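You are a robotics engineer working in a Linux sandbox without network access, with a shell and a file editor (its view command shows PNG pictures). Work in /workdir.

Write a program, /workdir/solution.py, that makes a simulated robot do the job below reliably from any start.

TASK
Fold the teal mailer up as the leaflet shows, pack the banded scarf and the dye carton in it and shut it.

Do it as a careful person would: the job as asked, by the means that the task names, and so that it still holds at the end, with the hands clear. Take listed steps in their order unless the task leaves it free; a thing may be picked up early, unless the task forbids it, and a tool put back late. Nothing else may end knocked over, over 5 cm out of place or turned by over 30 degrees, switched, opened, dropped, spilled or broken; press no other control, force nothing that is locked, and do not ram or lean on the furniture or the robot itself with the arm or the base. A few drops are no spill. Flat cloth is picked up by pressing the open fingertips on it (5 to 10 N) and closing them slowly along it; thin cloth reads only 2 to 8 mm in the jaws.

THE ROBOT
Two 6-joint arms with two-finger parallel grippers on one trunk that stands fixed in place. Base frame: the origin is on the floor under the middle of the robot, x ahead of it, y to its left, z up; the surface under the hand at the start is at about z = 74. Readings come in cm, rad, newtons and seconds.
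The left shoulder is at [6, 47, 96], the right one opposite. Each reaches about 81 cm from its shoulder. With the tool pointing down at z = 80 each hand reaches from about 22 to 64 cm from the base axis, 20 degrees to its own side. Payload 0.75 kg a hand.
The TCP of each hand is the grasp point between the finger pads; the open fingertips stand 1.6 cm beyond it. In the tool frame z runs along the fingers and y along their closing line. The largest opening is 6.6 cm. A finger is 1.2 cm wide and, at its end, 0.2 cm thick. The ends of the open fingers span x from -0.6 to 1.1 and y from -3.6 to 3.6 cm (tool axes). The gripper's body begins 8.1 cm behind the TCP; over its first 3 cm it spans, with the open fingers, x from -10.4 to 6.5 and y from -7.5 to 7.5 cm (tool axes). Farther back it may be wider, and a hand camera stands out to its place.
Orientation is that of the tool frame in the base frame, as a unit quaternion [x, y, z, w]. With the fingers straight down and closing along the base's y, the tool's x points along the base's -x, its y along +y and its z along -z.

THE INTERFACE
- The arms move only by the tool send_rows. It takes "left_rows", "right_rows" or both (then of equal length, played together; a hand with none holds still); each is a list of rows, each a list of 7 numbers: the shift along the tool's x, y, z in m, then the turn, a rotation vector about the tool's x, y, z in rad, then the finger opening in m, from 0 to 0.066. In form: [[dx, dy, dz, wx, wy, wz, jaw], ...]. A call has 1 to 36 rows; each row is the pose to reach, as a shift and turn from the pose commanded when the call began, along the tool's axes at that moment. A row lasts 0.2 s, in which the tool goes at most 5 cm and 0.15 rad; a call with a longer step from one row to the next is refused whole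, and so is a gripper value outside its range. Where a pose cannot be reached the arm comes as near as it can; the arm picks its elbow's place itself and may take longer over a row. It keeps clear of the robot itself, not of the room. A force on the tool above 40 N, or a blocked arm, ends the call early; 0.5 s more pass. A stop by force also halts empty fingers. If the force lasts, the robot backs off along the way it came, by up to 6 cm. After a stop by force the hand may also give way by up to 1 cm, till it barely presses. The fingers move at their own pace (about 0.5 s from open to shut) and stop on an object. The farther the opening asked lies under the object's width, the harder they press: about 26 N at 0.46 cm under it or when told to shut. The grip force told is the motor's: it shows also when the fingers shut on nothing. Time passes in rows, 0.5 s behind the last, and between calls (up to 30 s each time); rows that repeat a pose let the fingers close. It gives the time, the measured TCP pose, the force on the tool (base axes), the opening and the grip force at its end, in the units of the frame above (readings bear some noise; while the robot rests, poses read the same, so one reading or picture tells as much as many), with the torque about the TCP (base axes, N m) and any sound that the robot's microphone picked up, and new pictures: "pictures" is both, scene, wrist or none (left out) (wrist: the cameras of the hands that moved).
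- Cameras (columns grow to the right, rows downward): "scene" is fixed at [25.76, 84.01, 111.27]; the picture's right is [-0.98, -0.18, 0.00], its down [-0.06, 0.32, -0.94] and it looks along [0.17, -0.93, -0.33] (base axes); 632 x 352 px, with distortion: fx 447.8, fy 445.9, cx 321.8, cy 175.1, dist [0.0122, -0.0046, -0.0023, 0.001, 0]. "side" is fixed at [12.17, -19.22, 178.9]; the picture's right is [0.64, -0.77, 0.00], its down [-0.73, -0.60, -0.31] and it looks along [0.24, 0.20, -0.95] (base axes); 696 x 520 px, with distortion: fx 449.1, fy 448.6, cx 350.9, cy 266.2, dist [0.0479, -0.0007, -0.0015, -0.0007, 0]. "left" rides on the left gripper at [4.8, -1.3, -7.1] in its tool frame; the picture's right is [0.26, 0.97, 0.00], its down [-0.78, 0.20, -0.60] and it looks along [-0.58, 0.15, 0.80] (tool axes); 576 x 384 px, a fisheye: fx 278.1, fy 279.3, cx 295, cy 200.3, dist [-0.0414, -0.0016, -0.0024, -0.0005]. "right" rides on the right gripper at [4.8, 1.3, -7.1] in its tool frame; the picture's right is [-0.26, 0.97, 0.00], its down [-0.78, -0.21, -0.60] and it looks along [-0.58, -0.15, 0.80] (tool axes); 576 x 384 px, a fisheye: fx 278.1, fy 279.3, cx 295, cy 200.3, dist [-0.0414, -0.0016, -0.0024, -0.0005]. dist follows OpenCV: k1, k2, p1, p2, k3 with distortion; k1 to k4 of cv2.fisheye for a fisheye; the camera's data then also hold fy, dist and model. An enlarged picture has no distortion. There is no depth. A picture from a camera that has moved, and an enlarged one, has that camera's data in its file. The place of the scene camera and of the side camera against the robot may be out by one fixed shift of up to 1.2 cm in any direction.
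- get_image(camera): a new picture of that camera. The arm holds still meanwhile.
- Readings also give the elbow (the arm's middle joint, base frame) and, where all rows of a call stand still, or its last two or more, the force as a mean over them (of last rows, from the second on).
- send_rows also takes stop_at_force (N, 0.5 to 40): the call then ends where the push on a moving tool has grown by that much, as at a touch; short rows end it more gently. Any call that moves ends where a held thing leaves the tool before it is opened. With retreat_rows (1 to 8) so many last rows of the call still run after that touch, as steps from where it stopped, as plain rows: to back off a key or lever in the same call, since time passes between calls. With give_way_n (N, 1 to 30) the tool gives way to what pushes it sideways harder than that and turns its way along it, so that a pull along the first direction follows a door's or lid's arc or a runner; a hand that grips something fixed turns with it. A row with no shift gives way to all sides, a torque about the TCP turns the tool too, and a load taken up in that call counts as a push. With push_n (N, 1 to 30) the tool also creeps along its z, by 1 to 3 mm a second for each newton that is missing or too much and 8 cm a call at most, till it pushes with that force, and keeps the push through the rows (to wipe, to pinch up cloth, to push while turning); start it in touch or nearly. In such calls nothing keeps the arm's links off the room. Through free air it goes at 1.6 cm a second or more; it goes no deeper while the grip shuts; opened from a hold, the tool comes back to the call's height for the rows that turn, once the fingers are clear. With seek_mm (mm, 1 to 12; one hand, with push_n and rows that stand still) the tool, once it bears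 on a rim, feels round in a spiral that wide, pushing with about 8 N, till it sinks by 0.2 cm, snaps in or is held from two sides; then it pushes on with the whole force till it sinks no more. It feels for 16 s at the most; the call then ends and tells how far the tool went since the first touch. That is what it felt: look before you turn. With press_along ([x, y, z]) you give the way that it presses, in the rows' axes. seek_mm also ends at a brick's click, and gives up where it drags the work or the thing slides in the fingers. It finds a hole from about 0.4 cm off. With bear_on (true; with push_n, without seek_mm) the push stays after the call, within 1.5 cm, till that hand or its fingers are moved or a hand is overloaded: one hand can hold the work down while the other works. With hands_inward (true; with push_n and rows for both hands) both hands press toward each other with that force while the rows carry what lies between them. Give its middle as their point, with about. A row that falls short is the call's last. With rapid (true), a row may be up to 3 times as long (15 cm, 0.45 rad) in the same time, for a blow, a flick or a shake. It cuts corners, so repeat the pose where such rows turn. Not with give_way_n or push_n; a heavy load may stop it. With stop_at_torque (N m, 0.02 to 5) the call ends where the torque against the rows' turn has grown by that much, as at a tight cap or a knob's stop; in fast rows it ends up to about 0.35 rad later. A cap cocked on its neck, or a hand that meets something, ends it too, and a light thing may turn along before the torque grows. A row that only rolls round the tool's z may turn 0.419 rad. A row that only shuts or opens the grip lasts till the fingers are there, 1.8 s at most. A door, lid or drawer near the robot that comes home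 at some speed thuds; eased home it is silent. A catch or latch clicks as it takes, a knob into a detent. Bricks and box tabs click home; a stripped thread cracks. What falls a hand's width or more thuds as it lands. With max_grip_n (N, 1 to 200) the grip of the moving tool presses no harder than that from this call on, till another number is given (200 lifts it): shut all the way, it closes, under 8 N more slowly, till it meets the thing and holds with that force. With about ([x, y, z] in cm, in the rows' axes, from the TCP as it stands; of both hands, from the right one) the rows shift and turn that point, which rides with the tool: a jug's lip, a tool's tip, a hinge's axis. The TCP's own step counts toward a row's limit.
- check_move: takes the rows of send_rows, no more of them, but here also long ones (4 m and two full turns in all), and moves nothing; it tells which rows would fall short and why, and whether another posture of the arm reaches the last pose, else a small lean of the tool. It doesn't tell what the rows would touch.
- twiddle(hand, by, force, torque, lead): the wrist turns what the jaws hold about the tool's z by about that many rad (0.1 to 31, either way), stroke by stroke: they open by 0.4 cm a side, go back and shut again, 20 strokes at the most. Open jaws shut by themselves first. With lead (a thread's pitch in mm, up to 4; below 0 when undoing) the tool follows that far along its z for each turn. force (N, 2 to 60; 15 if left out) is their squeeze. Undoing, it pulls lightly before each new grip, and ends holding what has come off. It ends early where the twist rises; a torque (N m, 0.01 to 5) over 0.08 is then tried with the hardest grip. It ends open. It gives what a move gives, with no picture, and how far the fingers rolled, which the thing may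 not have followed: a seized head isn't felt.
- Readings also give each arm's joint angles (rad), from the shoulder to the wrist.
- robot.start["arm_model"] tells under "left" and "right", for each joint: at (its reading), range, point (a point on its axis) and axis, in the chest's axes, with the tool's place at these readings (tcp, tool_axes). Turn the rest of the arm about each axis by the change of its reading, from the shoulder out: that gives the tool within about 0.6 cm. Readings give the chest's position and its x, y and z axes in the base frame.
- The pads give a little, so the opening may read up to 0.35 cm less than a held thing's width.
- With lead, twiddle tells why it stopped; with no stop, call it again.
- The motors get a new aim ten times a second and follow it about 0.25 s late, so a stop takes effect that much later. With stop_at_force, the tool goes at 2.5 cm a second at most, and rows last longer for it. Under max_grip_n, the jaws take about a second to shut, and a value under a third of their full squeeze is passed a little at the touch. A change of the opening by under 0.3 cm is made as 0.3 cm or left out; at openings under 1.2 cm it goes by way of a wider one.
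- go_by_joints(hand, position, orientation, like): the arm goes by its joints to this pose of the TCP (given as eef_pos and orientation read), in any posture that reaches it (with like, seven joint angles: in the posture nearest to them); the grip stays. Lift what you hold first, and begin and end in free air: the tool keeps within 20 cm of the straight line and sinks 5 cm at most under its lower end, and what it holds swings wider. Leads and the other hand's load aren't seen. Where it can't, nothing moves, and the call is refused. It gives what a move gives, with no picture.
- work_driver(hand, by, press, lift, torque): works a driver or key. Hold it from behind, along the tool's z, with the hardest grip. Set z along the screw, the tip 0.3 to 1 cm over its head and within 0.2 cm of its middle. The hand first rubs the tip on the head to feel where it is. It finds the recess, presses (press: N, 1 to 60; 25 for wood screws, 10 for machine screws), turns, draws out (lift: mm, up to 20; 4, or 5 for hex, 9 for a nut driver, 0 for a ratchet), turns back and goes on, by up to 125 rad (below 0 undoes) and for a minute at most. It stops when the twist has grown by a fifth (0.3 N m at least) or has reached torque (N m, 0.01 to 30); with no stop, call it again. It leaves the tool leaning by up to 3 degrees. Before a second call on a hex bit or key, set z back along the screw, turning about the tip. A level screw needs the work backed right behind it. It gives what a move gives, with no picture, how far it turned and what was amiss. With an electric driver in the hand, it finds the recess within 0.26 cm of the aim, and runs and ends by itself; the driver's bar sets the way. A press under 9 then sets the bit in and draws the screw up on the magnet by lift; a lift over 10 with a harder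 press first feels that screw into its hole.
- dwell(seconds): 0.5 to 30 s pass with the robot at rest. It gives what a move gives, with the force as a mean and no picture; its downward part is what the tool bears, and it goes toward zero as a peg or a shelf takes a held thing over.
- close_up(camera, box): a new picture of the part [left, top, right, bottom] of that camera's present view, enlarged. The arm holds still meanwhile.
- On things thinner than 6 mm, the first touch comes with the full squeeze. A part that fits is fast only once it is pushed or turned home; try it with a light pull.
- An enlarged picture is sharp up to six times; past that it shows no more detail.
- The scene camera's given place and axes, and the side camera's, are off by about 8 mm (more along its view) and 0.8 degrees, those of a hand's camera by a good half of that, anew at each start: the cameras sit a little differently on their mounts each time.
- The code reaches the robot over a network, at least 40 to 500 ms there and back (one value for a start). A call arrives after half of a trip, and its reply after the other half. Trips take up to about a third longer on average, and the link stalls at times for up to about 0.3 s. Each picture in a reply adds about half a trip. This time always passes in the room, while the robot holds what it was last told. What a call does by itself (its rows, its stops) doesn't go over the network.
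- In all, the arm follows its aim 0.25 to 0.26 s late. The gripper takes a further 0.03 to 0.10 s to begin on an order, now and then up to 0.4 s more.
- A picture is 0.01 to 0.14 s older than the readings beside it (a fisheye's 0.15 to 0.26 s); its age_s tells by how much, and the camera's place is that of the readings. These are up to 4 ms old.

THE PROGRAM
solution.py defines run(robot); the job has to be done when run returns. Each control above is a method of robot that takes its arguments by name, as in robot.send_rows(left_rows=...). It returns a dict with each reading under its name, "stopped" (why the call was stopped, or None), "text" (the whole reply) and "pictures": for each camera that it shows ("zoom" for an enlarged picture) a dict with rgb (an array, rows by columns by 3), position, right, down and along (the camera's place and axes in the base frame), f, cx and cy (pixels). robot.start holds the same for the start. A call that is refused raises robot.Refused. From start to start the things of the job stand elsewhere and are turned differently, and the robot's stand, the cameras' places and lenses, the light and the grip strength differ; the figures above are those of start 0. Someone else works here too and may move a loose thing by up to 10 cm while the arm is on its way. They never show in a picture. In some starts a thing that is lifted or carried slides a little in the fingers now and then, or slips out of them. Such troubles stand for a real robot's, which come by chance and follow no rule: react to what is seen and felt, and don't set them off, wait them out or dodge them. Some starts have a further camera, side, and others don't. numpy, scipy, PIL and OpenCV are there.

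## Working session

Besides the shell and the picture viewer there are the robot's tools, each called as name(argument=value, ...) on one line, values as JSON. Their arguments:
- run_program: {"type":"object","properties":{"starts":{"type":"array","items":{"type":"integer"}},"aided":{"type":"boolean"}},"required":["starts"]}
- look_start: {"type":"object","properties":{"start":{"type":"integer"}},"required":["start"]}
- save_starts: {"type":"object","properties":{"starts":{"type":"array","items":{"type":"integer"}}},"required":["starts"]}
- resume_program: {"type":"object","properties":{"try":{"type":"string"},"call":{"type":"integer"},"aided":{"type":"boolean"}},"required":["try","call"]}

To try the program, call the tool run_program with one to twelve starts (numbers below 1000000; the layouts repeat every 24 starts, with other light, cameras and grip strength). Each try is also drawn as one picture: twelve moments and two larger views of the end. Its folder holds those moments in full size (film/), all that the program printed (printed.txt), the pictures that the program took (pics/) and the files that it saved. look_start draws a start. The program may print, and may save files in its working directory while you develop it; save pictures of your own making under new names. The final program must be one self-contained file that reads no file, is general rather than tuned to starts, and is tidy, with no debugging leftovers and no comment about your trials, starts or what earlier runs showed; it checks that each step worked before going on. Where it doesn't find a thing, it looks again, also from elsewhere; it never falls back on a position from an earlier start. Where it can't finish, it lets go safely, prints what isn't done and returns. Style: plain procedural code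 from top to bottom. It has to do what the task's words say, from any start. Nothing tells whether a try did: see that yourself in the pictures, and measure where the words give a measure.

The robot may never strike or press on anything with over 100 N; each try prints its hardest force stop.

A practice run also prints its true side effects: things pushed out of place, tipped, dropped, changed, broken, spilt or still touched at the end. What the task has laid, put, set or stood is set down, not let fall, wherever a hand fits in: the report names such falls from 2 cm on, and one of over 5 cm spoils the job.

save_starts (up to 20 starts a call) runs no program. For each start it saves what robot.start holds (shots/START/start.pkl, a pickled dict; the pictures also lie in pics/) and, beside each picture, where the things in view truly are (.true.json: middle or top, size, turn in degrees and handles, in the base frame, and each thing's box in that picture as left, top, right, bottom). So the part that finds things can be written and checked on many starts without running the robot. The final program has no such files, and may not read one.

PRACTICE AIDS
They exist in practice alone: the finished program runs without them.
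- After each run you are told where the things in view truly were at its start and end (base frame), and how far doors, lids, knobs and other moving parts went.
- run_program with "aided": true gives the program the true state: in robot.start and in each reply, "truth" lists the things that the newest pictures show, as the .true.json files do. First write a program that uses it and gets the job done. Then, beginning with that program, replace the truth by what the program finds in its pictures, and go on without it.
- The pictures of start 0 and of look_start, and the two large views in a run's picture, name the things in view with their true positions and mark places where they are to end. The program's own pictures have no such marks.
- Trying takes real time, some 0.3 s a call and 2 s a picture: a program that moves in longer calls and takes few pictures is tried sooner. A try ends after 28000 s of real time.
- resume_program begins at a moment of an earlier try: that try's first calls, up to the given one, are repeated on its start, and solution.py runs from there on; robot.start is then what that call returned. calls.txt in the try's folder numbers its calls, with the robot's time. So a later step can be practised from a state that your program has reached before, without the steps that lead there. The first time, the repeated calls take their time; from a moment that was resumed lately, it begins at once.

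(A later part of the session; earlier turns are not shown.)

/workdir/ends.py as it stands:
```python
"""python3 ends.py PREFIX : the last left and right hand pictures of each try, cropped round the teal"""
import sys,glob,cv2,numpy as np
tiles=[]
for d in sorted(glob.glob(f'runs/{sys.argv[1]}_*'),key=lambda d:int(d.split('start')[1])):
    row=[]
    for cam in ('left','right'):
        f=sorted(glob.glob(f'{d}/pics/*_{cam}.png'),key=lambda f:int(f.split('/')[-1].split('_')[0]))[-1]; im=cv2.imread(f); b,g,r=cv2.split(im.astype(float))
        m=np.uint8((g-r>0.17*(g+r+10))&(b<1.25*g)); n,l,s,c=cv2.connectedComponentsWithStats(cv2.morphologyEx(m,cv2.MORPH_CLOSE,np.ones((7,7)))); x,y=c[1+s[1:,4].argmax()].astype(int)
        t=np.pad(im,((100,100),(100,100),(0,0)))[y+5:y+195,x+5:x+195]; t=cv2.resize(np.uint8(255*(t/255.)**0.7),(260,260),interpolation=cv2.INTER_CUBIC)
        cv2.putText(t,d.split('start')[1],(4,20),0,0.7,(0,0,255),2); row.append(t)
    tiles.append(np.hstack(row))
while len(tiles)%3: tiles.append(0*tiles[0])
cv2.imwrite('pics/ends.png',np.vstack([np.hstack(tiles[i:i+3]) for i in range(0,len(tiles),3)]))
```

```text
truly, parts that move: teal mailer back wall turns from 90 (shut) to 0 (open) degrees: -0 at the start, -0 to 99.4 on the way, 90.6 at the end; teal mailer right outer wall turns from 90 (shut) to 0 (open) degrees: -0 at the start, -0.1 to 90.7 on the way, 89.6 at the end; teal mailer right back ear turns from 90 (shut) to 0 (open) degrees: 0 at the start, -47.4 to 167.9 on the way, 89.7 at the end; teal mailer right wall top turns from 90 (shut) to 0 (open) degrees: 0 at the start, -0.6 to 98.8 on the way, 93.5 at the end; teal mailer front wall turns from 90 (shut) to 0 (open) degrees: 0 at the start, 0 to 143.6 on the way, 89.2 at the end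; teal mailer right front ear turns from 90 (shut) to 0 (open) degrees: -0 at the start, -15.1 to 168.5 on the way, 89.7 at the end; teal mailer right inner wall turns from 90 (shut) to 0 (open) degrees: 0 at the start, 0 to 109.3 on the way, 85.9 at the end; teal mailer right lid wing turns from 90 (shut) to 0 (open) degrees: 0 at the start, 0 to 148.1 on the way, 89 at the end
The mailer is folded, packed and shut.

start 111: the program ran to its end; ended at 1458 s after 516 calls; force stops 1, the hardest at 42 N; side effects: none; picture: runs/090_start111/film.png
truly, at the start (base frame, cm): teal mailer middle [38.7, 0.9, 74.1], turned -42.0 degrees; banded scarf middle [48.2, -27.9, 75.8], turned -53.0 degrees; teal mailer inside top [38.9, 1.2, 74.3], turned -42.0 degrees; dye carton middle [39.8, -33.4, 75.8], turned -62.0 degrees; teal mailer left outer wall middle [29.4, 9.2, 74.1], turned to -0.0 degrees (shut 90.0, open 0.0); teal mailer left back ear middle [35.9, 15.0, 74.1], turned to 0.0 degrees (shut 90.0, open 0.0); teal mailer left wall top middle [26.8, 11.6, 74.1], turned to 0.0 degrees (shut 90.0, open 0.0); teal mailer back wall middle [44.6, 7.4, 74.1], turned to -0.0 degrees (shut 90.0, open 0.0); goods board middle [44.0, -30.7, 74.4], turned -57.0 degrees; teal mailer left front ear middle [24.3, 2.1, 74.1], turned to -0.0 degrees (shut 90.0, open 0.0); teal mailer left inner wall middle [24.2, 13.8, 74.1], turned to 0.0 degrees (shut 90.0, open 0.0); teal mailer front wall middle [32.8, -5.7, 74.1], turned to 0.0 degrees (shut 90.0, open 0.0); teal mailer left lid wing middle [42.5, 20.9, 74.1], turned to 0.0 degrees (shut 90.0, open 0.0); teal mailer lid middle [50.3, 13.8, 74.1], turned to -0.0 degrees (shut 90.0, open 0.0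); teal mailer right back ear middle [53.0, -0.4, 74.1], turned to 0.0 degrees (shut 90.0, open 0.0); teal mailer right outer wall middle [48.0, -7.5, 74.1], turned to -0.0 degrees (shut 90.0, open 0.0)
truly, at the end (base frame, cm): teal mailer middle [36.1, 6.3, 74.1], turned -86.0 degrees; banded scarf middle [35.9, 6.5, 75.2], turned -90.0 degrees; teal mailer inside top [36.5, 6.3, 74.3], turned -86.0 degrees; dye carton middle [35.7, 6.2, 77.1], turned -90.0 degrees; teal mailer left wall top middle [35.6, 15.3, 80.4], turned to 93.4 degrees (shut 90.0, open 0.0); teal mailer right wall top middle [36.7, -2.7, 80.4], turned to 93.5 degrees (shut 90.0, open 0.0); teal mailer left outer wall middle [35.5, 15.7, 77.3], turned to 89.6 degrees (shut 90.0, open 0.0); teal mailer left lid wing middle [35.7, 14.6, 77.9], turned to 89.0 degrees (shut 90.0, open 0.0); teal mailer right outer wall middle [36.7, -3.0, 77.3], turned to 89.6 degrees (shut 90.0, open 0.0); teal mailer left inner wall middle [35.6, 14.9, 77.3], turned to 86.0 degrees (shut 90.0, open 0.0); teal mailer left front ear middle [32.4, 15.1, 77.2], turned to 89.5 degrees (shut 90.0, open 0.0); teal mailer right lid wing middle [36.8, -1.9, 77.9], turned to 89.0 degrees (shut 90.0, open 0.0); teal mailer right inner wall middle [36.7, -2.3, 77.3], turned to 85.8 degrees (shut 90.0, open 0.0); teal mailer right front ear middle [33.5, -2.8, 77.2], turned to 90.0 degrees (shut 90.0, open 0.0); teal mailer left back ear middle [38.7, 15.5, 77.1], turned to 89.5 degrees (shut 90.0, open 0.0); teal mailer right back ear middle [39.8, -2.5, 77.1], turned to 90.1 degrees (shut 90.0, open 0.0)
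truly, parts that move: teal mailer left outer wall turns from 90 (shut) to 0 (open) degrees: -0 at the start, -0.1 to 90.6 on the way, 89.6 at the end; teal mailer left back ear turns from 90 (shut) to 0 (open) degrees: 0 at the start, -34.5 to 165.8 on the way, 89.5 at the end; teal mailer left wall top turns from 90 (shut) to 0 (open) degrees: 0 at the start, -0.8 to 99.1 on the way, 93.4 at the end; teal mailer back wall turns from 90 (shut) to 0 (open) degrees: -0 at the start, -0 to 100.4 on the way, 90.9 at the end; teal mailer left front ear turns from 90 (shut) to 0 (open) degrees: -0 at the start, -21.7 to 164.8 on the way, 89.5 at the end; teal mailer left inner wall turns from 90 (shut) to 0 (open) degrees: 0 at the start, 0 to 109.3 on the way, 86 at the end; teal mailer front wall turns from 90 (shut) to 0 (open) degrees: 0 at the start, 0 to 145.9 on the way, 89.4 at the end; teal mailer left lid wing turns from 90 (shut) to 0 (open) degrees: 0 at the start, -0.6 to 148 on the way, 89 at the end
The mailer is folded, packed and shut.

start 112: the program ran to its end; ended at 1648 s after 559 calls; force stops 1, the hardest at 42 N; side effects: none; picture: runs/090_start112/film.png
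truly, at the start (base frame, cm): teal mailer middle [36.2, 19.1, 74.1], turned -80.0 degrees; banded scarf middle [39.1, -20.8, 75.8], turned 149.0 degrees; teal mailer inside top [36.6, 19.2, 74.3], turned -80.0 degrees; dye carton middle [44.8, -12.7, 75.8], turned 140.0 degrees; teal mailer front wall middle [27.6, 17.6, 74.1], turned to 0.0 degrees (shut 90.0, open 0.0); teal mailer right front ear middle [29.6, 6.3, 74.1], turned to -0.0 degrees (shut 90.0, open 0.0); teal mailer right outer wall middle [38.3, 6.8, 74.1], turned to -0.0 degrees (shut 90.0, open 0.0); teal mailer right inner wall middle [39.5, 0.0, 74.1], turned to 0.0 degrees (shut 90.0, open 0.0); goods board middle [41.9, -16.7, 74.4], turned 145.0 degrees; teal mailer right wall top middle [38.9, 3.4, 74.1], turned to 0.0 degrees (shut 90.0, open 0.0); teal mailer back wall middle [44.9, 20.6, 74.1], turned to -0.0 degrees (shut 90.0, open 0.0); teal mailer left front ear middle [25.7, 29.0, 74.1], turned to -0.0 degrees (shut 90.0, open 0.0); teal mailer left outer wall middle [34.1, 31.4, 74.1], turned to -0.0 degrees (shut 90.0, open 0.0); teal mailer right back ear middle [46.7, 9.3, 74.1], turned to 0.0 degrees (shut 90.0, open 0.0); teal mailer left wall top middle [33.5, 34.9, 74.1], turned to 0.0 degrees (shut 90.0, open 0.0); teal mailer left back ear middle [42.8, 31.9, 74.1], turned to 0.0 degrees (shut 90.0, open 0.0)
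truly, at the end (base frame, cm): teal mailer middle [36.5, 7.7, 74.1], turned -85.0 degrees; banded scarf middle [35.8, 7.8, 75.2], turned 96.0 degrees; dye carton middle [35.8, 7.5, 77.1], turned 98.0 degrees; teal mailer right wall top middle [37.3, -1.3, 80.4], turned to 93.8 degrees (shut 90.0, open 0.0); teal mailer left wall top middle [35.7, 16.7, 80.4], turned to 93.6 degrees (shut 90.0, open 0.0); teal mailer right outer wall middle [37.3, -1.6, 77.3], turned to 89.6 degrees (shut 90.0, open 0.0); teal mailer right lid wing middle [37.3, -0.5, 77.9], turned to 89.4 degrees (shut 90.0, open 0.0); teal mailer left outer wall middle [35.7, 17.0, 77.3], turned to 89.6 degrees (shut 90.0, open 0.0); teal mailer left lid wing middle [35.9, 15.9, 77.9], turned to 89.0 degrees (shut 90.0, open 0.0); teal mailer right inner wall middle [37.2, -0.9, 77.3], turned to 85.5 degrees (shut 90.0, open 0.0); teal mailer left inner wall middle [35.7, 16.3, 77.3], turned to 85.7 degrees (shut 90.0, open 0.0); teal mailer left front ear middle [32.5, 16.4, 77.2], turned to 89.9 degrees (shut 90.0, open 0.0); teal mailer right back ear middle [40.3, -1.0, 77.1], turned to 89.8 degrees (shut 90.0, open 0.0); teal mailer left back ear middle [38.8, 16.9, 77.1], turned to 90.0 degrees (shut 90.0, open 0.0); goods board middle [41.9, -16.7, 74.4], turned 145.0 degrees; teal mailer lid middle [36.5, 7.7, 80.2], turned to 91.2 degrees (shut 90.0, open 0.0)
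truly, parts that move: teal mailer front wall turns from 90 (shut) to 0 (open) degrees: 0 at the start, 0 to 145.5 on the way, 89.2 at the end; teal mailer right front ear turns from 90 (shut) to 0 (open) degrees: -0 at the start, -20.6 to 171.3 on the way, 89.8 at the end; teal mailer right outer wall turns from 90 (shut) to 0 (open) degrees: -0 at the start, -0.1 to 90.7 on the way, 89.6 at the end; teal mailer right inner wall turns from 90 (shut) to 0 (open) degrees: 0 at the start, 0 to 109.5 on the way, 85.5 at the end; teal mailer right wall top turns from 90 (shut) to 0 (open) degrees: 0 at the start, -0.6 to 99 on the way, 93.8 at the end; teal mailer back wall turns from 90 (shut) to 0 (open) degrees: -0 at the start, -0 to 104.9 on the way, 89.6 at the end; teal mailer left front ear turns from 90 (shut) to 0 (open) degrees: -0 at the start, -21 to 171.3 on the way, 89.9 at the end; teal mailer left outer wall turns from 90 (shut) to 0 (open) degrees: -0 at the start, -1.3 to 90.7 on the way, 89.6 at the end
The mailer is folded, packed and shut.

start 113: the program ran to its end; ended at 1473 s after 471 calls; force stops 0; side effects: none; picture: runs/090_start113/film.png
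truly, at the start (base frame, cm): teal mailer middle [39.4, 9.3, 74.1], turned -61.0 degrees; banded scarf middle [52.4, -25.7, 75.8], turned 3.0 degrees; teal mailer inside top [39.8, 9.5, 74.3], turned -61.0 degrees; dye carton middle [52.2, -35.7, 75.8], turned -6.0 degrees; teal mailer right front ear middle [37.4, -5.0, 74.1], turned to -0.0 degrees (shut 90.0, open 0.0); teal mailer front wall middle [31.7, 5.1, 74.1], turned to 0.0 degrees (shut 90.0, open 0.0); teal mailer left front ear middle [26.3, 15.2, 74.1], turned to -0.0 degrees (shut 90.0, open 0.0); teal mailer right inner wall middle [48.8, -7.8, 74.1], turned to 0.0 degrees (shut 90.0, open 0.0); teal mailer right wall top middle [47.1, -4.8, 74.1], turned to 0.0 degrees (shut 90.0, open 0.0); teal mailer right outer wall middle [45.4, -1.7, 74.1], turned to -0.0 degrees (shut 90.0, open 0.0); teal mailer left outer wall middle [33.4, 20.2, 74.1], turned to -0.0 degrees (shut 90.0, open 0.0); teal mailer left wall top middle [31.8, 23.3, 74.1], turned to 0.0 degrees (shut 90.0, open 0.0); goods board middle [52.3, -30.7, 74.4], turned -1.0 degrees; teal mailer back wall middle [47.2, 13.5, 74.1], turned to -0.0 degrees (shut 90.0, open 0.0); teal mailer left inner wall middle [30.1, 26.3, 74.1], turned to 0.0 degrees (shut 90.0, open 0.0); teal mailer left back ear middle [41.5, 23.5, 74.1], turned to 0.0 degrees (shut 90.0, open 0.0)
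truly, at the end (base frame, cm): teal mailer middle [36.1, 6.0, 74.1], turned -86.0 degrees; banded scarf middle [35.8, 6.0, 75.2], turned 93.0 degrees; teal mailer inside top [36.5, 6.1, 74.3], turned -86.0 degrees; dye carton middle [35.7, 5.8, 77.1], turned -88.0 degrees; teal mailer left wall top middle [35.5, 15.0, 80.4], turned to 93.7 degrees (shut 90.0, open 0.0); teal mailer right wall top middle [36.6, -3.0, 80.4], turned to 93.6 degrees (shut 90.0, open 0.0); teal mailer left outer wall middle [35.5, 15.4, 77.3], turned to 89.6 degrees (shut 90.0, open 0.0); teal mailer left lid wing middle [35.7, 14.3, 77.9], turned to 89.0 degrees (shut 90.0, open 0.0); teal mailer left inner wall middle [35.5, 14.7, 77.3], turned to 85.6 degrees (shut 90.0, open 0.0); teal mailer left front ear middle [32.3, 14.8, 77.2], turned to 89.9 degrees (shut 90.0, open 0.0); teal mailer right outer wall middle [36.6, -3.3, 77.3], turned to 89.6 degrees (shut 90.0, open 0.0); teal mailer right lid wing middle [36.7, -2.2, 77.9], turned to 89.4 degrees (shut 90.0, open 0.0); teal mailer left back ear middle [38.6, 15.2, 77.1], turned to 89.9 degrees (shut 90.0, open 0.0); teal mailer right inner wall middle [36.6, -2.6, 77.3], turned to 85.7 degrees (shut 90.0, open 0.0); teal mailer right front ear middle [33.4, -3.1, 77.2], turned to 89.9 degrees (shut 90.0, open 0.0); teal mailer right back ear middle [39.7, -2.7, 77.1], turned to 90.0 degrees (shut 90.0, open 0.0)
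truly, parts that move: teal mailer right front ear turns from 90 (shut) to 0 (open) degrees: -0 at the start, -20.2 to 164.4 on the way, 89.9 at the end; teal mailer front wall turns from 90 (shut) to 0 (open) degrees: 0 at the start, 0 to 145.4 on the way, 89.3 at the end; teal mailer left front ear turns from 90 (shut) to 0 (open) degrees: -0 at the start, -20.6 to 166.5 on the way, 89.9 at the end; teal mailer right inner wall turns from 90 (shut) to 0 (open) degrees: 0 at the start, 0 to 109.2 on the way, 85.7 at the end; teal mailer right wall top turns from 90 (shut) to 0 (open) degrees: 0 at the start, -0.7 to 98.9 on the way, 93.6 at the end; teal mailer right outer wall turns from 90 (shut) to 0 (open) degrees: -0 at the start, -0.1 to 90.8 on the way, 89.6 at the end; teal mailer left outer wall turns from 90 (shut) to 0 (open) degrees: -0 at the start, -0.2 to 90.8 on the way, 89.6 at the end; teal mailer left wall top turns from 90 (shut) to 0 (open) degrees: 0 at the start, -0.7 to 99.5 on the way, 93.7 at the end
The mailer is folded, packed and shut.

start 114: the program ran to its end; ended at 1325 s after 494 calls; force stops 0; side effects: none; picture: runs/090_start114/film.png
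truly, at the start (base frame, cm): teal mailer middle [34.1, 5.5, 74.1], turned -66.0 degrees; banded scarf middle [41.8, -39.6, 75.8], turned -99.0 degrees; teal mailer inside top [34.5, 5.7, 74.3], turned -66.0 degrees; dye carton middle [32.1, -37.4, 75.8], turned -108.0 degrees; goods board middle [36.9, -38.5, 74.4], turned -103.0 degrees; teal mailer front wall middle [26.1, 2.0, 74.1], turned to 0.0 degrees (shut 90.0, open 0.0); teal mailer right inner wall middle [41.9, -12.3, 74.1], turned to 0.0 degrees (shut 90.0, open 0.0); teal mailer right front ear middle [30.8, -8.5, 74.1], turned to -0.0 degrees (shut 90.0, open 0.0); teal mailer right outer wall middle [39.1, -6.0, 74.1], turned to -0.0 degrees (shut 90.0, open 0.0); teal mailer right wall top middle [40.5, -9.2, 74.1], turned to 0.0 degrees (shut 90.0, open 0.0); teal mailer left front ear middle [21.6, 12.6, 74.1], turned to -0.0 degrees (shut 90.0, open 0.0); teal mailer back wall middle [42.2, 9.0, 74.1], turned to -0.0 degrees (shut 90.0, open 0.0); teal mailer left outer wall middle [29.1, 17.0, 74.1], turned to -0.0 degrees (shut 90.0, open 0.0); teal mailer right back ear middle [46.6, -1.6, 74.1], turned to 0.0 degrees (shut 90.0, open 0.0); teal mailer left wall top middle [27.7, 20.1, 74.1], turned to 0.0 degrees (shut 90.0, open 0.0); teal mailer left back ear middle [37.4, 19.5, 74.1], turned to 0.0 degrees (shut 90.0, open 0.0)
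truly, at the end (base frame, cm): teal mailer middle [36.2, 6.3, 74.1], turned -88.0 degrees; banded scarf middle [35.8, 6.1, 75.2], turned 91.0 degrees; teal mailer inside top [36.6, 6.3, 74.3], turned -88.0 degrees; dye carton middle [35.6, 6.0, 77.1], turned 91.0 degrees; teal mailer left wall top middle [35.9, 15.3, 80.4], turned to 93.3 degrees (shut 90.0, open 0.0); teal mailer right wall top middle [36.5, -2.7, 80.4], turned to 94.1 degrees (shut 90.0, open 0.0); teal mailer left outer wall middle [35.9, 15.6, 77.3], turned to 89.6 degrees (shut 90.0, open 0.0); teal mailer left lid wing middle [36.0, 14.5, 77.9], turned to 89.0 degrees (shut 90.0, open 0.0); teal mailer right outer wall middle [36.5, -3.1, 77.3], turned to 89.6 degrees (shut 90.0, open 0.0); teal mailer right lid wing middle [36.6, -1.9, 77.9], turned to 89.7 degrees (shut 90.0, open 0.0); teal mailer left front ear middle [32.7, 15.2, 77.2], turned to 89.5 degrees (shut 90.0, open 0.0); teal mailer left inner wall middle [35.9, 14.9, 77.3], turned to 86.1 degrees (shut 90.0, open 0.0); teal mailer right inner wall middle [36.5, -2.4, 77.3], turned to 85.2 degrees (shut 90.0, open 0.0); teal mailer left back ear middle [39.0, 15.4, 77.1], turned to 89.5 degrees (shut 90.0, open 0.0); teal mailer right back ear middle [39.6, -2.6, 77.1], turned to 90.1 degrees (shut 90.0, open 0.0); teal mailer lid middle [36.3, 6.3, 80.2], turned to 91.5 degrees (shut 90.0, open 0.0)
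truly, parts that move: teal mailer front wall turns from 90 (shut) to 0 (open) degrees: 0 at the start, 0 to 144 on the way, 89.4 at the end; teal mailer right inner wall turns from 90 (shut) to 0 (open) degrees: 0 at the start, 0 to 101.5 on the way, 85.2 at the end; teal mailer right front ear turns from 90 (shut) to 0 (open) degrees: -0 at the start, -16.6 to 163.2 on the way, 90 at the end; teal mailer right outer wall turns from 90 (shut) to 0 (open) degrees: -0 at the start, -0.1 to 90.6 on the way, 89.6 at the end; teal mailer right wall top turns from 90 (shut) to 0 (open) degrees: 0 at the start, -1 to 99.2 on the way, 94.1 at the end; teal mailer left front ear turns from 90 (shut) to 0 (open) degrees: -0 at the start, -17.3 to 166.5 on the way, 89.5 at the end; teal mailer back wall turns from 90 (shut) to 0 (open) degrees: -0 at the start, -0 to 97.8 on the way, 90.9 at the end; teal mailer left outer wall turns from 90 (shut) to 0 (open) degrees: -0 at the start, -0.1 to 90.4 on the way, 89.6 at the end
The mailer is folded, packed and shut.

start 115: the program ran to its end; ended at 1576 s after 495 calls; force stops 0; side effects: none; picture: runs/090_start115/film.png
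truly, at the start (base frame, cm): teal mailer middle [37.2, 11.3, 74.1], turned -69.0 degrees; banded scarf middle [40.8, -25.7, 75.8], turned 113.0 degrees; teal mailer inside top [37.6, 11.4, 74.3], turned -69.0 degrees; dye carton middle [50.2, -22.4, 75.8], turned 104.0 degrees; teal mailer front wall middle [29.0, 8.2, 74.1], turned to 0.0 degrees (shut 90.0, open 0.0); teal mailer left front ear middle [25.1, 19.0, 74.1], turned to -0.0 degrees (shut 90.0, open 0.0); teal mailer left outer wall middle [32.8, 23.0, 74.1], turned to -0.0 degrees (shut 90.0, open 0.0); teal mailer back wall middle [45.5, 14.4, 74.1], turned to -0.0 degrees (shut 90.0, open 0.0); goods board middle [45.5, -24.0, 74.4], turned 109.0 degrees; teal mailer right front ear middle [33.2, -2.5, 74.1], turned to -0.0 degrees (shut 90.0, open 0.0); teal mailer left wall top middle [31.6, 26.2, 74.1], turned to 0.0 degrees (shut 90.0, open 0.0); teal mailer right outer wall middle [41.6, -0.4, 74.1], turned to -0.0 degrees (shut 90.0, open 0.0); teal mailer left back ear middle [41.3, 25.1, 74.1], turned to 0.0 degrees (shut 90.0, open 0.0); teal mailer left inner wall middle [30.4, 29.5, 74.1], turned to 0.0 degrees (shut 90.0, open 0.0); teal mailer right back ear middle [49.4, 3.6, 74.1], turned to 0.0 degrees (shut 90.0, open 0.0); teal mailer right wall top middle [42.9, -3.7, 74.1], turned to 0.0 degrees (shut 90.0, open 0.0)
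truly, at the end (base frame, cm): teal mailer middle [36.3, 6.3, 74.1], turned -87.0 degrees; banded scarf middle [35.8, 6.4, 75.2], turned 93.0 degrees; teal mailer inside top [36.7, 6.3, 74.3], turned -87.0 degrees; dye carton middle [35.5, 6.1, 77.1], turned 94.0 degrees; teal mailer left wall top middle [35.8, 15.3, 80.4], turned to 93.7 degrees (shut 90.0, open 0.0); teal mailer right wall top middle [36.8, -2.7, 80.4], turned to 93.0 degrees (shut 90.0, open 0.0); teal mailer left outer wall middle [35.8, 15.6, 77.3], turned to 89.6 degrees (shut 90.0, open 0.0); teal mailer left lid wing middle [35.9, 14.5, 77.9], turned to 89.0 degrees (shut 90.0, open 0.0); teal mailer right outer wall middle [36.8, -3.1, 77.3], turned to 89.6 degrees (shut 90.0, open 0.0); teal mailer left front ear middle [32.6, 15.1, 77.2], turned to 89.8 degrees (shut 90.0, open 0.0); teal mailer left inner wall middle [35.8, 14.9, 77.3], turned to 85.7 degrees (shut 90.0, open 0.0); teal mailer right lid wing middle [36.8, -1.9, 77.9], turned to 89.0 degrees (shut 90.0, open 0.0); teal mailer right inner wall middle [36.7, -2.4, 77.3], turned to 86.4 degrees (shut 90.0, open 0.0); teal mailer right front ear middle [33.6, -2.9, 77.2], turned to 90.0 degrees (shut 90.0, open 0.0); teal mailer left back ear middle [38.9, 15.4, 77.1], turned to 89.6 degrees (shut 90.0, open 0.0); teal mailer right back ear middle [39.8, -2.5, 77.1], turned to 90.0 degrees (shut 90.0, open 0.0)
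truly, parts that move: teal mailer front wall turns from 90 (shut) to 0 (open) degrees: 0 at the start, 0 to 144.5 on the way, 89.3 at the end; teal mailer left front ear turns from 90 (shut) to 0 (open) degrees: -0 at the start, -18.5 to 168.3 on the way, 89.8 at the end; teal mailer left outer wall turns from 90 (shut) to 0 (open) degrees: -0 at the start, -0 to 90.5 on the way, 89.6 at the end; teal mailer back wall turns from 90 (shut) to 0 (open) degrees: -0 at the start, -0 to 100 on the way, 91.1 at the end; teal mailer right front ear turns from 90 (shut) to 0 (open) degrees: -0 at the start, -18 to 164.6 on the way, 90 at the end; teal mailer left wall top turns from 90 (shut) to 0 (open) degrees: 0 at the start, -0.7 to 98.1 on the way, 93.7 at the end; teal mailer right outer wall turns from 90 (shut) to 0 (open) degrees: -0 at the start, -0.1 to 90.5 on the way, 89.6 at the end; teal mailer left back ear turns from 90 (shut) to 0 (open) degrees: 0 at the start, -58.3 to 165.1 on the way, 89.6 at the end
The mailer is folded, packed and shut.

start 116: the program ran to its end; ended at 891 s after 343 calls; force stops 4, the hardest at 41 N; side effects: none; picture: runs/090_start116/film.png
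truly, at the start (base frame, cm): teal mailer middle [34.5, 1.5, 74.1], turned -65.0 degrees; banded scarf middle [40.5, -34.2, 75.8], turned 97.0 degrees; teal mailer inside top [34.9, 1.6, 74.3], turned -65.0 degrees; dye carton middle [50.5, -33.7, 75.8], turned 88.0 degrees; teal mailer front wall middle [26.6, -2.3, 74.1], turned to 0.0 degrees (shut 90.0, open 0.0); teal mailer left front ear middle [21.8, 8.2, 74.1], turned to -0.0 degrees (shut 90.0, open 0.0); teal mailer left outer wall middle [29.2, 12.8, 74.1], turned to -0.0 degrees (shut 90.0, open 0.0); teal mailer right front ear middle [31.6, -12.6, 74.1], turned to -0.0 degrees (shut 90.0, open 0.0); teal mailer back wall middle [42.5, 5.2, 74.1], turned to -0.0 degrees (shut 90.0, open 0.0); teal mailer right outer wall middle [39.8, -9.9, 74.1], turned to -0.0 degrees (shut 90.0, open 0.0); teal mailer left wall top middle [27.7, 15.9, 74.1], turned to 0.0 degrees (shut 90.0, open 0.0); teal mailer left back ear middle [37.5, 15.5, 74.1], turned to 0.0 degrees (shut 90.0, open 0.0); teal mailer right wall top middle [41.3, -13.0, 74.1], turned to 0.0 degrees (shut 90.0, open 0.0); teal mailer right back ear middle [47.3, -5.3, 74.1], turned to 0.0 degrees (shut 90.0, open 0.0); teal mailer left inner wall middle [26.3, 19.0, 74.1], turned to 0.0 degrees (shut 90.0, open 0.0); teal mailer right inner wall middle [42.8, -16.1, 74.1], turned to 0.0 degrees (shut 90.0, open 0.0)
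truly, at the end (base frame, cm): teal mailer middle [37.1, 5.5, 74.1], turned -89.0 degrees; banded scarf middle [40.5, -34.2, 75.8], turned 97.0 degrees; teal mailer inside top [37.5, 5.5, 74.3], turned -89.0 degrees; dye carton middle [50.5, -33.7, 75.8], turned 88.0 degrees; teal mailer left lid wing middle [43.2, 16.1, 86.0], turned to -0.6 degrees (shut 90.0, open 0.0); teal mailer right lid wing middle [43.6, -4.9, 86.0], turned to 0.0 degrees (shut 90.0, open 0.0); teal mailer tuck flap middle [43.8, 5.6, 94.2], turned to -0.0 degrees (shut 90.0, open 0.0); teal mailer right wall top middle [37.3, -3.5, 80.6], turned to 69.6 degrees (shut 90.0, open 0.0); teal mailer lid middle [43.4, 5.6, 85.9], turned to 0.4 degrees (shut 90.0, open 0.0); teal mailer right outer wall middle [37.3, -3.9, 77.3], turned to 89.7 degrees (shut 90.0, open 0.0); teal mailer right inner wall middle [37.2, -3.0, 77.6], turned to 107.0 degrees (shut 90.0, open 0.0); teal mailer right front ear middle [34.1, -3.6, 77.2], turned to 89.6 degrees (shut 90.0, open 0.0); teal mailer left front ear middle [33.7, 13.9, 77.2], turned to 100.8 degrees (shut 90.0, open 0.0); teal mailer left back ear middle [40.2, 14.2, 77.3], turned to 98.6 degrees (shut 90.0, open 0.0); teal mailer right back ear middle [40.6, -3.4, 77.3], turned to 89.7 degrees (shut 90.0, open 0.0); teal mailer left inner wall middle [36.7, 24.9, 74.2], turned to 0.5 degrees (shut 90.0, open 0.0)
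truly, parts that move: teal mailer front wall turns from 90 (shut) to 0 (open) degrees: 0 at the start, 0 to 145.5 on the way, 90.2 at the end; teal mailer left front ear turns from 90 (shut) to 0 (open) degrees: -0 at the start, -20.9 to 169 on the way, 100.8 at the end; teal mailer left outer wall turns from 90 (shut) to 0 (open) degrees: -0 at the start, -0 to 0.6 on the way, 0.3 at the end; teal mailer right front ear turns from 90 (shut) to 0 (open) degrees: -0 at the start, -20.6 to 164.2 on the way, 89.6 at the end; teal mailer back wall turns from 90 (shut) to 0 (open) degrees: -0 at the start, -0 to 99.6 on the way, 86.6 at the end; teal mailer right outer wall turns from 90 (shut) to 0 (open) degrees: -0 at the start, -0 to 90.8 on the way, 89.7 at the end; teal mailer left wall top turns from 90 (shut) to 0 (open) degrees: 0 at the start, -0.6 to 1.1 on the way, -0.5 at the end; teal mailer left back ear turns from 90 (shut) to 0 (open) degrees: 0 at the start, -31.7 to 165.5 on the way, 98.6 at the end
Stopped: the side wall's tabs do not click home. Not done: rolling the side walls in, packing the scarf and the carton, shutting the lid.

start 124: the program ran to its end; ended at 1461 s after 522 calls; force stops 1, the hardest at 40 N; side effects: none; picture: runs/090_start124/film.png
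truly, at the start (base frame, cm): teal mailer middle [43.4, 15.0, 74.1], turned -44.0 degrees; banded scarf middle [41.1, -19.9, 75.8], turned -131.0 degrees; teal mailer inside top [43.7, 15.3, 74.3], turned -44.0 degrees; dye carton middle [34.1, -12.9, 75.8], turned -140.0 degrees; teal mailer left outer wall middle [34.5, 23.7, 74.1], turned to -0.0 degrees (shut 90.0, open 0.0); teal mailer left front ear middle [29.2, 16.8, 74.1], turned to -0.0 degrees (shut 90.0, open 0.0); teal mailer left wall top middle [32.0, 26.2, 74.1], turned to 0.0 degrees (shut 90.0, open 0.0); teal mailer left back ear middle [41.3, 29.2, 74.1], turned to 0.0 degrees (shut 90.0, open 0.0); teal mailer front wall middle [37.3, 8.7, 74.1], turned to 0.0 degrees (shut 90.0, open 0.0); teal mailer left inner wall middle [29.6, 28.6, 74.1], turned to 0.0 degrees (shut 90.0, open 0.0); teal mailer back wall middle [49.6, 21.3, 74.1], turned to -0.0 degrees (shut 90.0, open 0.0); goods board middle [37.6, -16.4, 74.4], turned -135.0 degrees; teal mailer left lid wing middle [48.2, 34.8, 74.1], turned to 0.0 degrees (shut 90.0, open 0.0); teal mailer right outer wall middle [52.4, 6.2, 74.1], turned to -0.0 degrees (shut 90.0, open 0.0); teal mailer lid middle [55.7, 27.5, 74.1], turned to -0.0 degrees (shut 90.0, open 0.0); teal mailer right front ear middle [45.6, 0.8, 74.1], turned to -0.0 degrees (shut 90.0, open 0.0)
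truly, at the end (base frame, cm): teal mailer middle [36.8, 8.2, 74.1], turned -86.0 degrees; banded scarf middle [36.3, 8.5, 75.2], turned 95.0 degrees; teal mailer inside top [37.2, 8.3, 74.3], turned -86.0 degrees; dye carton middle [36.3, 9.9, 77.1], turned -88.0 degrees; teal mailer left wall top middle [36.2, 17.2, 80.4], turned to 93.7 degrees (shut 90.0, open 0.0); teal mailer right wall top middle [37.5, -0.8, 80.4], turned to 93.2 degrees (shut 90.0, open 0.0); teal mailer left outer wall middle [36.2, 17.6, 77.3], turned to 89.6 degrees (shut 90.0, open 0.0); teal mailer left lid wing middle [36.3, 16.5, 77.9], turned to 89.0 degrees (shut 90.0, open 0.0); teal mailer left inner wall middle [36.2, 16.8, 77.3], turned to 85.7 degrees (shut 90.0, open 0.0); teal mailer left front ear middle [33.0, 17.0, 77.2], turned to 89.5 degrees (shut 90.0, open 0.0); teal mailer right outer wall middle [37.5, -1.1, 77.3], turned to 89.6 degrees (shut 90.0, open 0.0); teal mailer right lid wing middle [37.5, 0.1, 77.9], turned to 90.6 degrees (shut 90.0, open 0.0); teal mailer right inner wall middle [37.5, -0.4, 77.3], turned to 86.2 degrees (shut 90.0, open 0.0); teal mailer right front ear middle [34.3, -1.0, 77.2], turned to 89.8 degrees (shut 90.0, open 0.0); teal mailer right back ear middle [40.6, -0.5, 77.1], turned to 89.9 degrees (shut 90.0, open 0.0); goods board middle [37.6, -16.4, 74.4], turned -135.0 degrees
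truly, parts that move: teal mailer left outer wall turns from 90 (shut) to 0 (open) degrees: -0 at the start, -0 to 90.6 on the way, 89.6 at the end; teal mailer left front ear turns from 90 (shut) to 0 (open) degrees: -0 at the start, -16.9 to 164.9 on the way, 89.5 at the end; teal mailer left wall top turns from 90 (shut) to 0 (open) degrees: 0 at the start, -0.8 to 98.9 on the way, 93.7 at the end; teal mailer left back ear turns from 90 (shut) to 0 (open) degrees: 0 at the start, -44.8 to 169.7 on the way, 89.5 at the end; teal mailer front wall turns from 90 (shut) to 0 (open) degrees: 0 at the start, -0.2 to 143.7 on the way, 89.3 at the end; teal mailer left inner wall turns from 90 (shut) to 0 (open) degrees: 0 at the start, 0 to 110 on the way, 85.7 at the end; teal mailer back wall turns from 90 (shut) to 0 (open) degrees: -0 at the start, -0.1 to 143.9 on the way, 90.7 at the end; teal mailer left lid wing turns from 90 (shut) to 0 (open) degrees: 0 at the start, -0.6 to 148.7 on the way, 89 at the end
The mailer is folded, packed and shut.

start 128: the program ran to its end; ended at 1634 s after 521 calls; force stops 0; side effects: none; picture: runs/090_start128/film.png
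truly, at the start (base frame, cm): teal mailer middle [34.2, 2.3, 74.1], turned -36.0 degrees; banded scarf middle [52.0, -34.2, 75.8], turned -87.0 degrees; teal mailer inside top [34.4, 2.6, 74.3], turned -36.0 degrees; dye carton middle [42.0, -34.0, 75.8], turned -96.0 degrees; teal mailer back wall middle [39.3, 9.4, 74.1], turned to -0.0 degrees (shut 90.0, open 0.0); goods board middle [47.0, -34.1, 74.4], turned -91.0 degrees; teal mailer left back ear middle [29.9, 16.0, 74.1], turned to 0.0 degrees (shut 90.0, open 0.0); teal mailer front wall middle [29.1, -4.8, 74.1], turned to 0.0 degrees (shut 90.0, open 0.0); teal mailer left outer wall middle [24.0, 9.6, 74.1], turned to -0.0 degrees (shut 90.0, open 0.0); teal mailer right back ear middle [48.6, 2.6, 74.1], turned to 0.0 degrees (shut 90.0, open 0.0); teal mailer right outer wall middle [44.3, -5.0, 74.1], turned to -0.0 degrees (shut 90.0, open 0.0); teal mailer lid middle [44.4, 16.4, 74.1], turned to -0.0 degrees (shut 90.0, open 0.0); teal mailer left wall top middle [21.2, 11.6, 74.1], turned to 0.0 degrees (shut 90.0, open 0.0); teal mailer left front ear middle [19.8, 2.0, 74.1], turned to -0.0 degrees (shut 90.0, open 0.0); teal mailer right front ear middle [38.4, -11.5, 74.1], turned to -0.0 degrees (shut 90.0, open 0.0); teal mailer right wall top middle [47.2, -7.1, 74.1], turned to 0.0 degrees (shut 90.0, open 0.0)
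truly, at the end (base frame, cm): teal mailer middle [36.3, 6.6, 74.1], turned -85.0 degrees; banded scarf middle [35.9, 6.2, 75.2], turned 95.0 degrees; teal mailer inside top [36.7, 6.7, 74.3], turned -85.0 degrees; dye carton middle [35.5, 6.6, 77.1], turned 93.0 degrees; teal mailer left wall top middle [35.5, 15.6, 80.4], turned to 94.2 degrees (shut 90.0, open 0.0); teal mailer right wall top middle [37.2, -2.3, 80.4], turned to 93.2 degrees (shut 90.0, open 0.0); teal mailer left outer wall middle [35.4, 16.0, 77.3], turned to 89.6 degrees (shut 90.0, open 0.0); teal mailer left lid wing middle [35.6, 14.9, 77.9], turned to 89.0 degrees (shut 90.0, open 0.0); teal mailer right outer wall middle [37.2, -2.7, 77.3], turned to 89.6 degrees (shut 90.0, open 0.0); teal mailer left inner wall middle [35.5, 15.2, 77.3], turned to 85.1 degrees (shut 90.0, open 0.0); teal mailer left front ear middle [32.3, 15.3, 77.2], turned to 89.5 degrees (shut 90.0, open 0.0); teal mailer right lid wing middle [37.2, -1.5, 77.9], turned to 89.5 degrees (shut 90.0, open 0.0); teal mailer right inner wall middle [37.1, -2.0, 77.3], turned to 86.2 degrees (shut 90.0, open 0.0); teal mailer right front ear middle [34.0, -2.6, 77.2], turned to 90.0 degrees (shut 90.0, open 0.0); teal mailer left back ear middle [38.5, 15.9, 77.1], turned to 89.5 degrees (shut 90.0, open 0.0); teal mailer right back ear middle [40.2, -2.0, 77.1], turned to 90.1 degrees (shut 90.0, open 0.0)
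truly, parts that move: teal mailer back wall turns from 90 (shut) to 0 (open) degrees: -0 at the start, -0 to 138.3 on the way, 90.4 at the end; teal mailer left back ear turns from 90 (shut) to 0 (open) degrees: 0 at the start, -55.3 to 166.1 on the way, 89.5 at the end; teal mailer front wall turns from 90 (shut) to 0 (open) degrees: 0 at the start, 0 to 144.8 on the way, 89.3 at the end; teal mailer left outer wall turns from 90 (shut) to 0 (open) degrees: -0 at the start, -0 to 90.6 on the way, 89.6 at the end; teal mailer right back ear turns from 90 (shut) to 0 (open) degrees: 0 at the start, -55.3 to 168.5 on the way, 90.1 at the end; teal mailer right outer wall turns from 90 (shut) to 0 (open) degrees: -0 at the start, -0.1 to 90.6 on the way, 89.6 at the end; teal mailer lid turns from 90 (shut) to 0 (open) degrees: -0 at the start, -7.3 to 91.3 on the way, 91.3 at the end; teal mailer left wall top turns from 90 (shut) to 0 (open) degrees: 0 at the start, -0.7 to 99.3 on the way, 94.2 at the end
The mailer is folded, packed and shut.

start 131: the program ran to its end; ended at 1547 s after 523 calls; force stops 0; side effects: none; picture: runs/090_start131/film.png
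truly, at the start (base frame, cm): teal mailer middle [32.3, 24.7, 74.1], turned -85.0 degrees; banded scarf middle [49.0, -19.1, 75.8], turned -169.0 degrees; teal mailer inside top [32.7, 24.8, 74.3], turned -85.0 degrees; dye carton middle [47.7, -9.2, 75.8], turned -178.0 degrees; teal mailer right inner wall middle [34.1, 5.4, 74.1], turned to 0.0 degrees (shut 90.0, open 0.0); teal mailer back wall middle [41.1, 25.5, 74.1], turned to -0.0 degrees (shut 90.0, open 0.0); teal mailer right wall top middle [33.8, 8.8, 74.1], turned to 0.0 degrees (shut 90.0, open 0.0); teal mailer left back ear middle [39.9, 37.0, 74.1], turned to 0.0 degrees (shut 90.0, open 0.0); teal mailer lid middle [49.7, 26.3, 74.1], turned to -0.0 degrees (shut 90.0, open 0.0); teal mailer left lid wing middle [48.8, 36.8, 74.1], turned to 0.0 degrees (shut 90.0, open 0.0); goods board middle [48.3, -14.1, 74.4], turned -173.0 degrees; teal mailer right outer wall middle [33.5, 12.3, 74.1], turned to -0.0 degrees (shut 90.0, open 0.0); teal mailer left outer wall middle [31.2, 37.2, 74.1], turned to -0.0 degrees (shut 90.0, open 0.0); teal mailer right back ear middle [42.0, 14.1, 74.1], turned to 0.0 degrees (shut 90.0, open 0.0); teal mailer left wall top middle [30.9, 40.7, 74.1], turned to 0.0 degrees (shut 90.0, open 0.0); teal mailer right front ear middle [24.8, 12.5, 74.1], turned to -0.0 degrees (shut 90.0, open 0.0)
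truly, at the end (base frame, cm): teal mailer middle [35.9, 7.5, 74.1], turned -84.0 degrees; banded scarf middle [35.1, 7.8, 75.2], turned -82.0 degrees; dye carton middle [34.6, 6.8, 77.1], turned -86.0 degrees; teal mailer left wall top middle [35.0, 16.5, 80.4], turned to 93.7 degrees (shut 90.0, open 0.0); teal mailer right wall top middle [36.9, -1.5, 80.4], turned to 92.8 degrees (shut 90.0, open 0.0); teal mailer left outer wall middle [35.0, 16.8, 77.3], turned to 89.6 degrees (shut 90.0, open 0.0); teal mailer left lid wing middle [35.2, 15.7, 77.9], turned to 89.0 degrees (shut 90.0, open 0.0); teal mailer left inner wall middle [35.0, 16.1, 77.3], turned to 85.6 degrees (shut 90.0, open 0.0); teal mailer left front ear middle [31.8, 16.1, 77.2], turned to 89.6 degrees (shut 90.0, open 0.0); teal mailer left back ear middle [38.1, 16.8, 77.1], turned to 89.5 degrees (shut 90.0, open 0.0); teal mailer right outer wall middle [36.9, -1.8, 77.3], turned to 89.6 degrees (shut 90.0, open 0.0); teal mailer right lid wing middle [36.9, -0.7, 77.9], turned to 89.0 degrees (shut 90.0, open 0.0); teal mailer right inner wall middle [36.8, -1.1, 77.3], turned to 86.5 degrees (shut 90.0, open 0.0); teal mailer right front ear middle [33.7, -1.8, 77.2], turned to 89.7 degrees (shut 90.0, open 0.0); teal mailer right back ear middle [40.0, -1.1, 77.1], turned to 90.0 degrees (shut 90.0, open 0.0); teal mailer lid middle [36.0, 7.5, 80.2], turned to 91.5 degrees (shut 90.0, open 0.0)
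truly, parts that move: teal mailer right inner wall turns from 90 (shut) to 0 (open) degrees: 0 at the start, 0 to 109.7 on the way, 86.5 at the end; teal mailer back wall turns from 90 (shut) to 0 (open) degrees: -0 at the start, -0 to 140.1 on the way, 90.6 at the end; teal mailer right wall top turns from 90 (shut) to 0 (open) degrees: 0 at the start, -0.6 to 98.8 on the way, 92.8 at the end; teal mailer left back ear turns from 90 (shut) to 0 (open) degrees: 0 at the start, -58.9 to 169.3 on the way, 89.5 at the end; teal mailer lid turns from 90 (shut) to 0 (open) degrees: -0 at the start, -7.7 to 91.5 on the way, 91.5 at the end; teal mailer left lid wing turns from 90 (shut) to 0 (open) degrees: 0 at the start, -2.5 to 147.4 on the way, 89 at the end; teal mailer right outer wall turns from 90 (shut) to 0 (open) degrees: -0 at the start, -0.1 to 90.5 on the way, 89.6 at the end; teal mailer left outer wall turns from 90 (shut) to 0 (open) degrees: -0 at the start, -0.1 to 90.8 on the way, 89.6 at the end
The mailer is folded, packed and shut.
```

```bash
cd /workdir; sed -n 235,343p runs/090_start116/calls.txt | sed 's/ s send_rows//; s/ s go_by_joints/ J/' | tr '\n' ';'; echo; ls runs/090_start116/pics | grep png | sed 's/.png//;s/_left/l/;s/_right/r/' | tail -30 | tr '\n' ' '; python3 ends.py 090; grep -h -B1 -A3 "squeeze_side" runs/082_*/log.txt | grep -A3 BLOCKED | cut -c1-200 | head -20
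```

```text
235 639.4;236 644.3;237 646.1;238 650.7;239 652.8;240 654.2;241 655.6;242 660.9;243 663.5;244 667.1;245 670.6;246 671.6;247 673.1;248 675.1;249 681.2;250 682.0;251 690.5;252 692.1;253 693.5;254 694.8;255 695.6;256 696.4;257 699.6;258 701.5;259 706.0;260 710.6;261 713.0;262 715.8;263 719.5;264 721.0;265 722.2;266 723.8;267 725.3;268 726.5;269 728.1;270 729.0 J;271 729.8 J;272 736.5;273 737.4;274 747.0;275 748.6;276 750.1;277 751.5;278 752.4;279 753.2;280 757.4;281 759.0;282 760.2;283 761.5;284 763.1;285 764.5;286 765.7;287 767.7;288 768.6 J;289 769.4 J;290 776.1;291 777.0;292 786.1;293 787.8;294 789.2;295 790.4;296 791.2;297 792.1;298 795.8;299 797.5;300 798.7;301 799.9;302 801.5;303 803.0;304 804.2;305 806.0;306 806.9 J;307 807.7 J;308 814.5;309 815.4;310 824.9;311 826.6;312 828.0;313 828.8;314 830.6;315 831.5;316 832.9;317 834.9;318 841.6;319 842.5;320 851.5;321 853.2;322 854.6;323 855.8;324 856.6;325 857.5;326 861.1;327 862.4;328 863.6;329 864.9;330 866.5;331 867.9;332 869.1;333 870.8;334 871.6 J;335 872.4 J;336 879.3;337 880.2;338 884.0;339 885.2;340 886.9;341 888.1;342 889.3;343 891.0;
202r 209l 219l 219r 226r 236l 236r 242r 252l 252r 259r 271l 271r 277r 296l 296r 302r 320l 320r 326r 339l 339r 345r 358l 358r 369l 369r 375r 387l 387r [788] BLOCKED stopped in row 9 (right hand): the force on the tool passed its limit at 40 N (the readings are from after the ['latch_side:1140', 'squeeze_side:1107', 'go:822', 'play:237']
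[806] step/fold_sides (37.2,7.3,-85) ro=90 rt=90 ri=90 rfe=90 rbe=90
[822] step/fold_sides/lift_side/look_while_held (37.2,7.4,-85) 
[872] step/fold_sides (37.3,7.5,-85) lo=34 lt=4 li=21
--
[917] BLOCKED stopped in row 8 (left hand): the force on the tool passed its limit at 40 N (the readings are from after the  ['latch_side:1140', 'squeeze_side:1107', 'go:822', 'play:237']
[935] step/fold_sides (37.6,7.6,-85) lo=90 lt=90 li=90 lfe=90 lbe=90
[935] STATE fold_sides real 1421
[945] step/pack_goods/pack/seek_thing/find_thing banded scarf in mailer [43.02 -3.99  2.54] moved [-0.14 -0.14  0.04] ERR  grip 6.47
```

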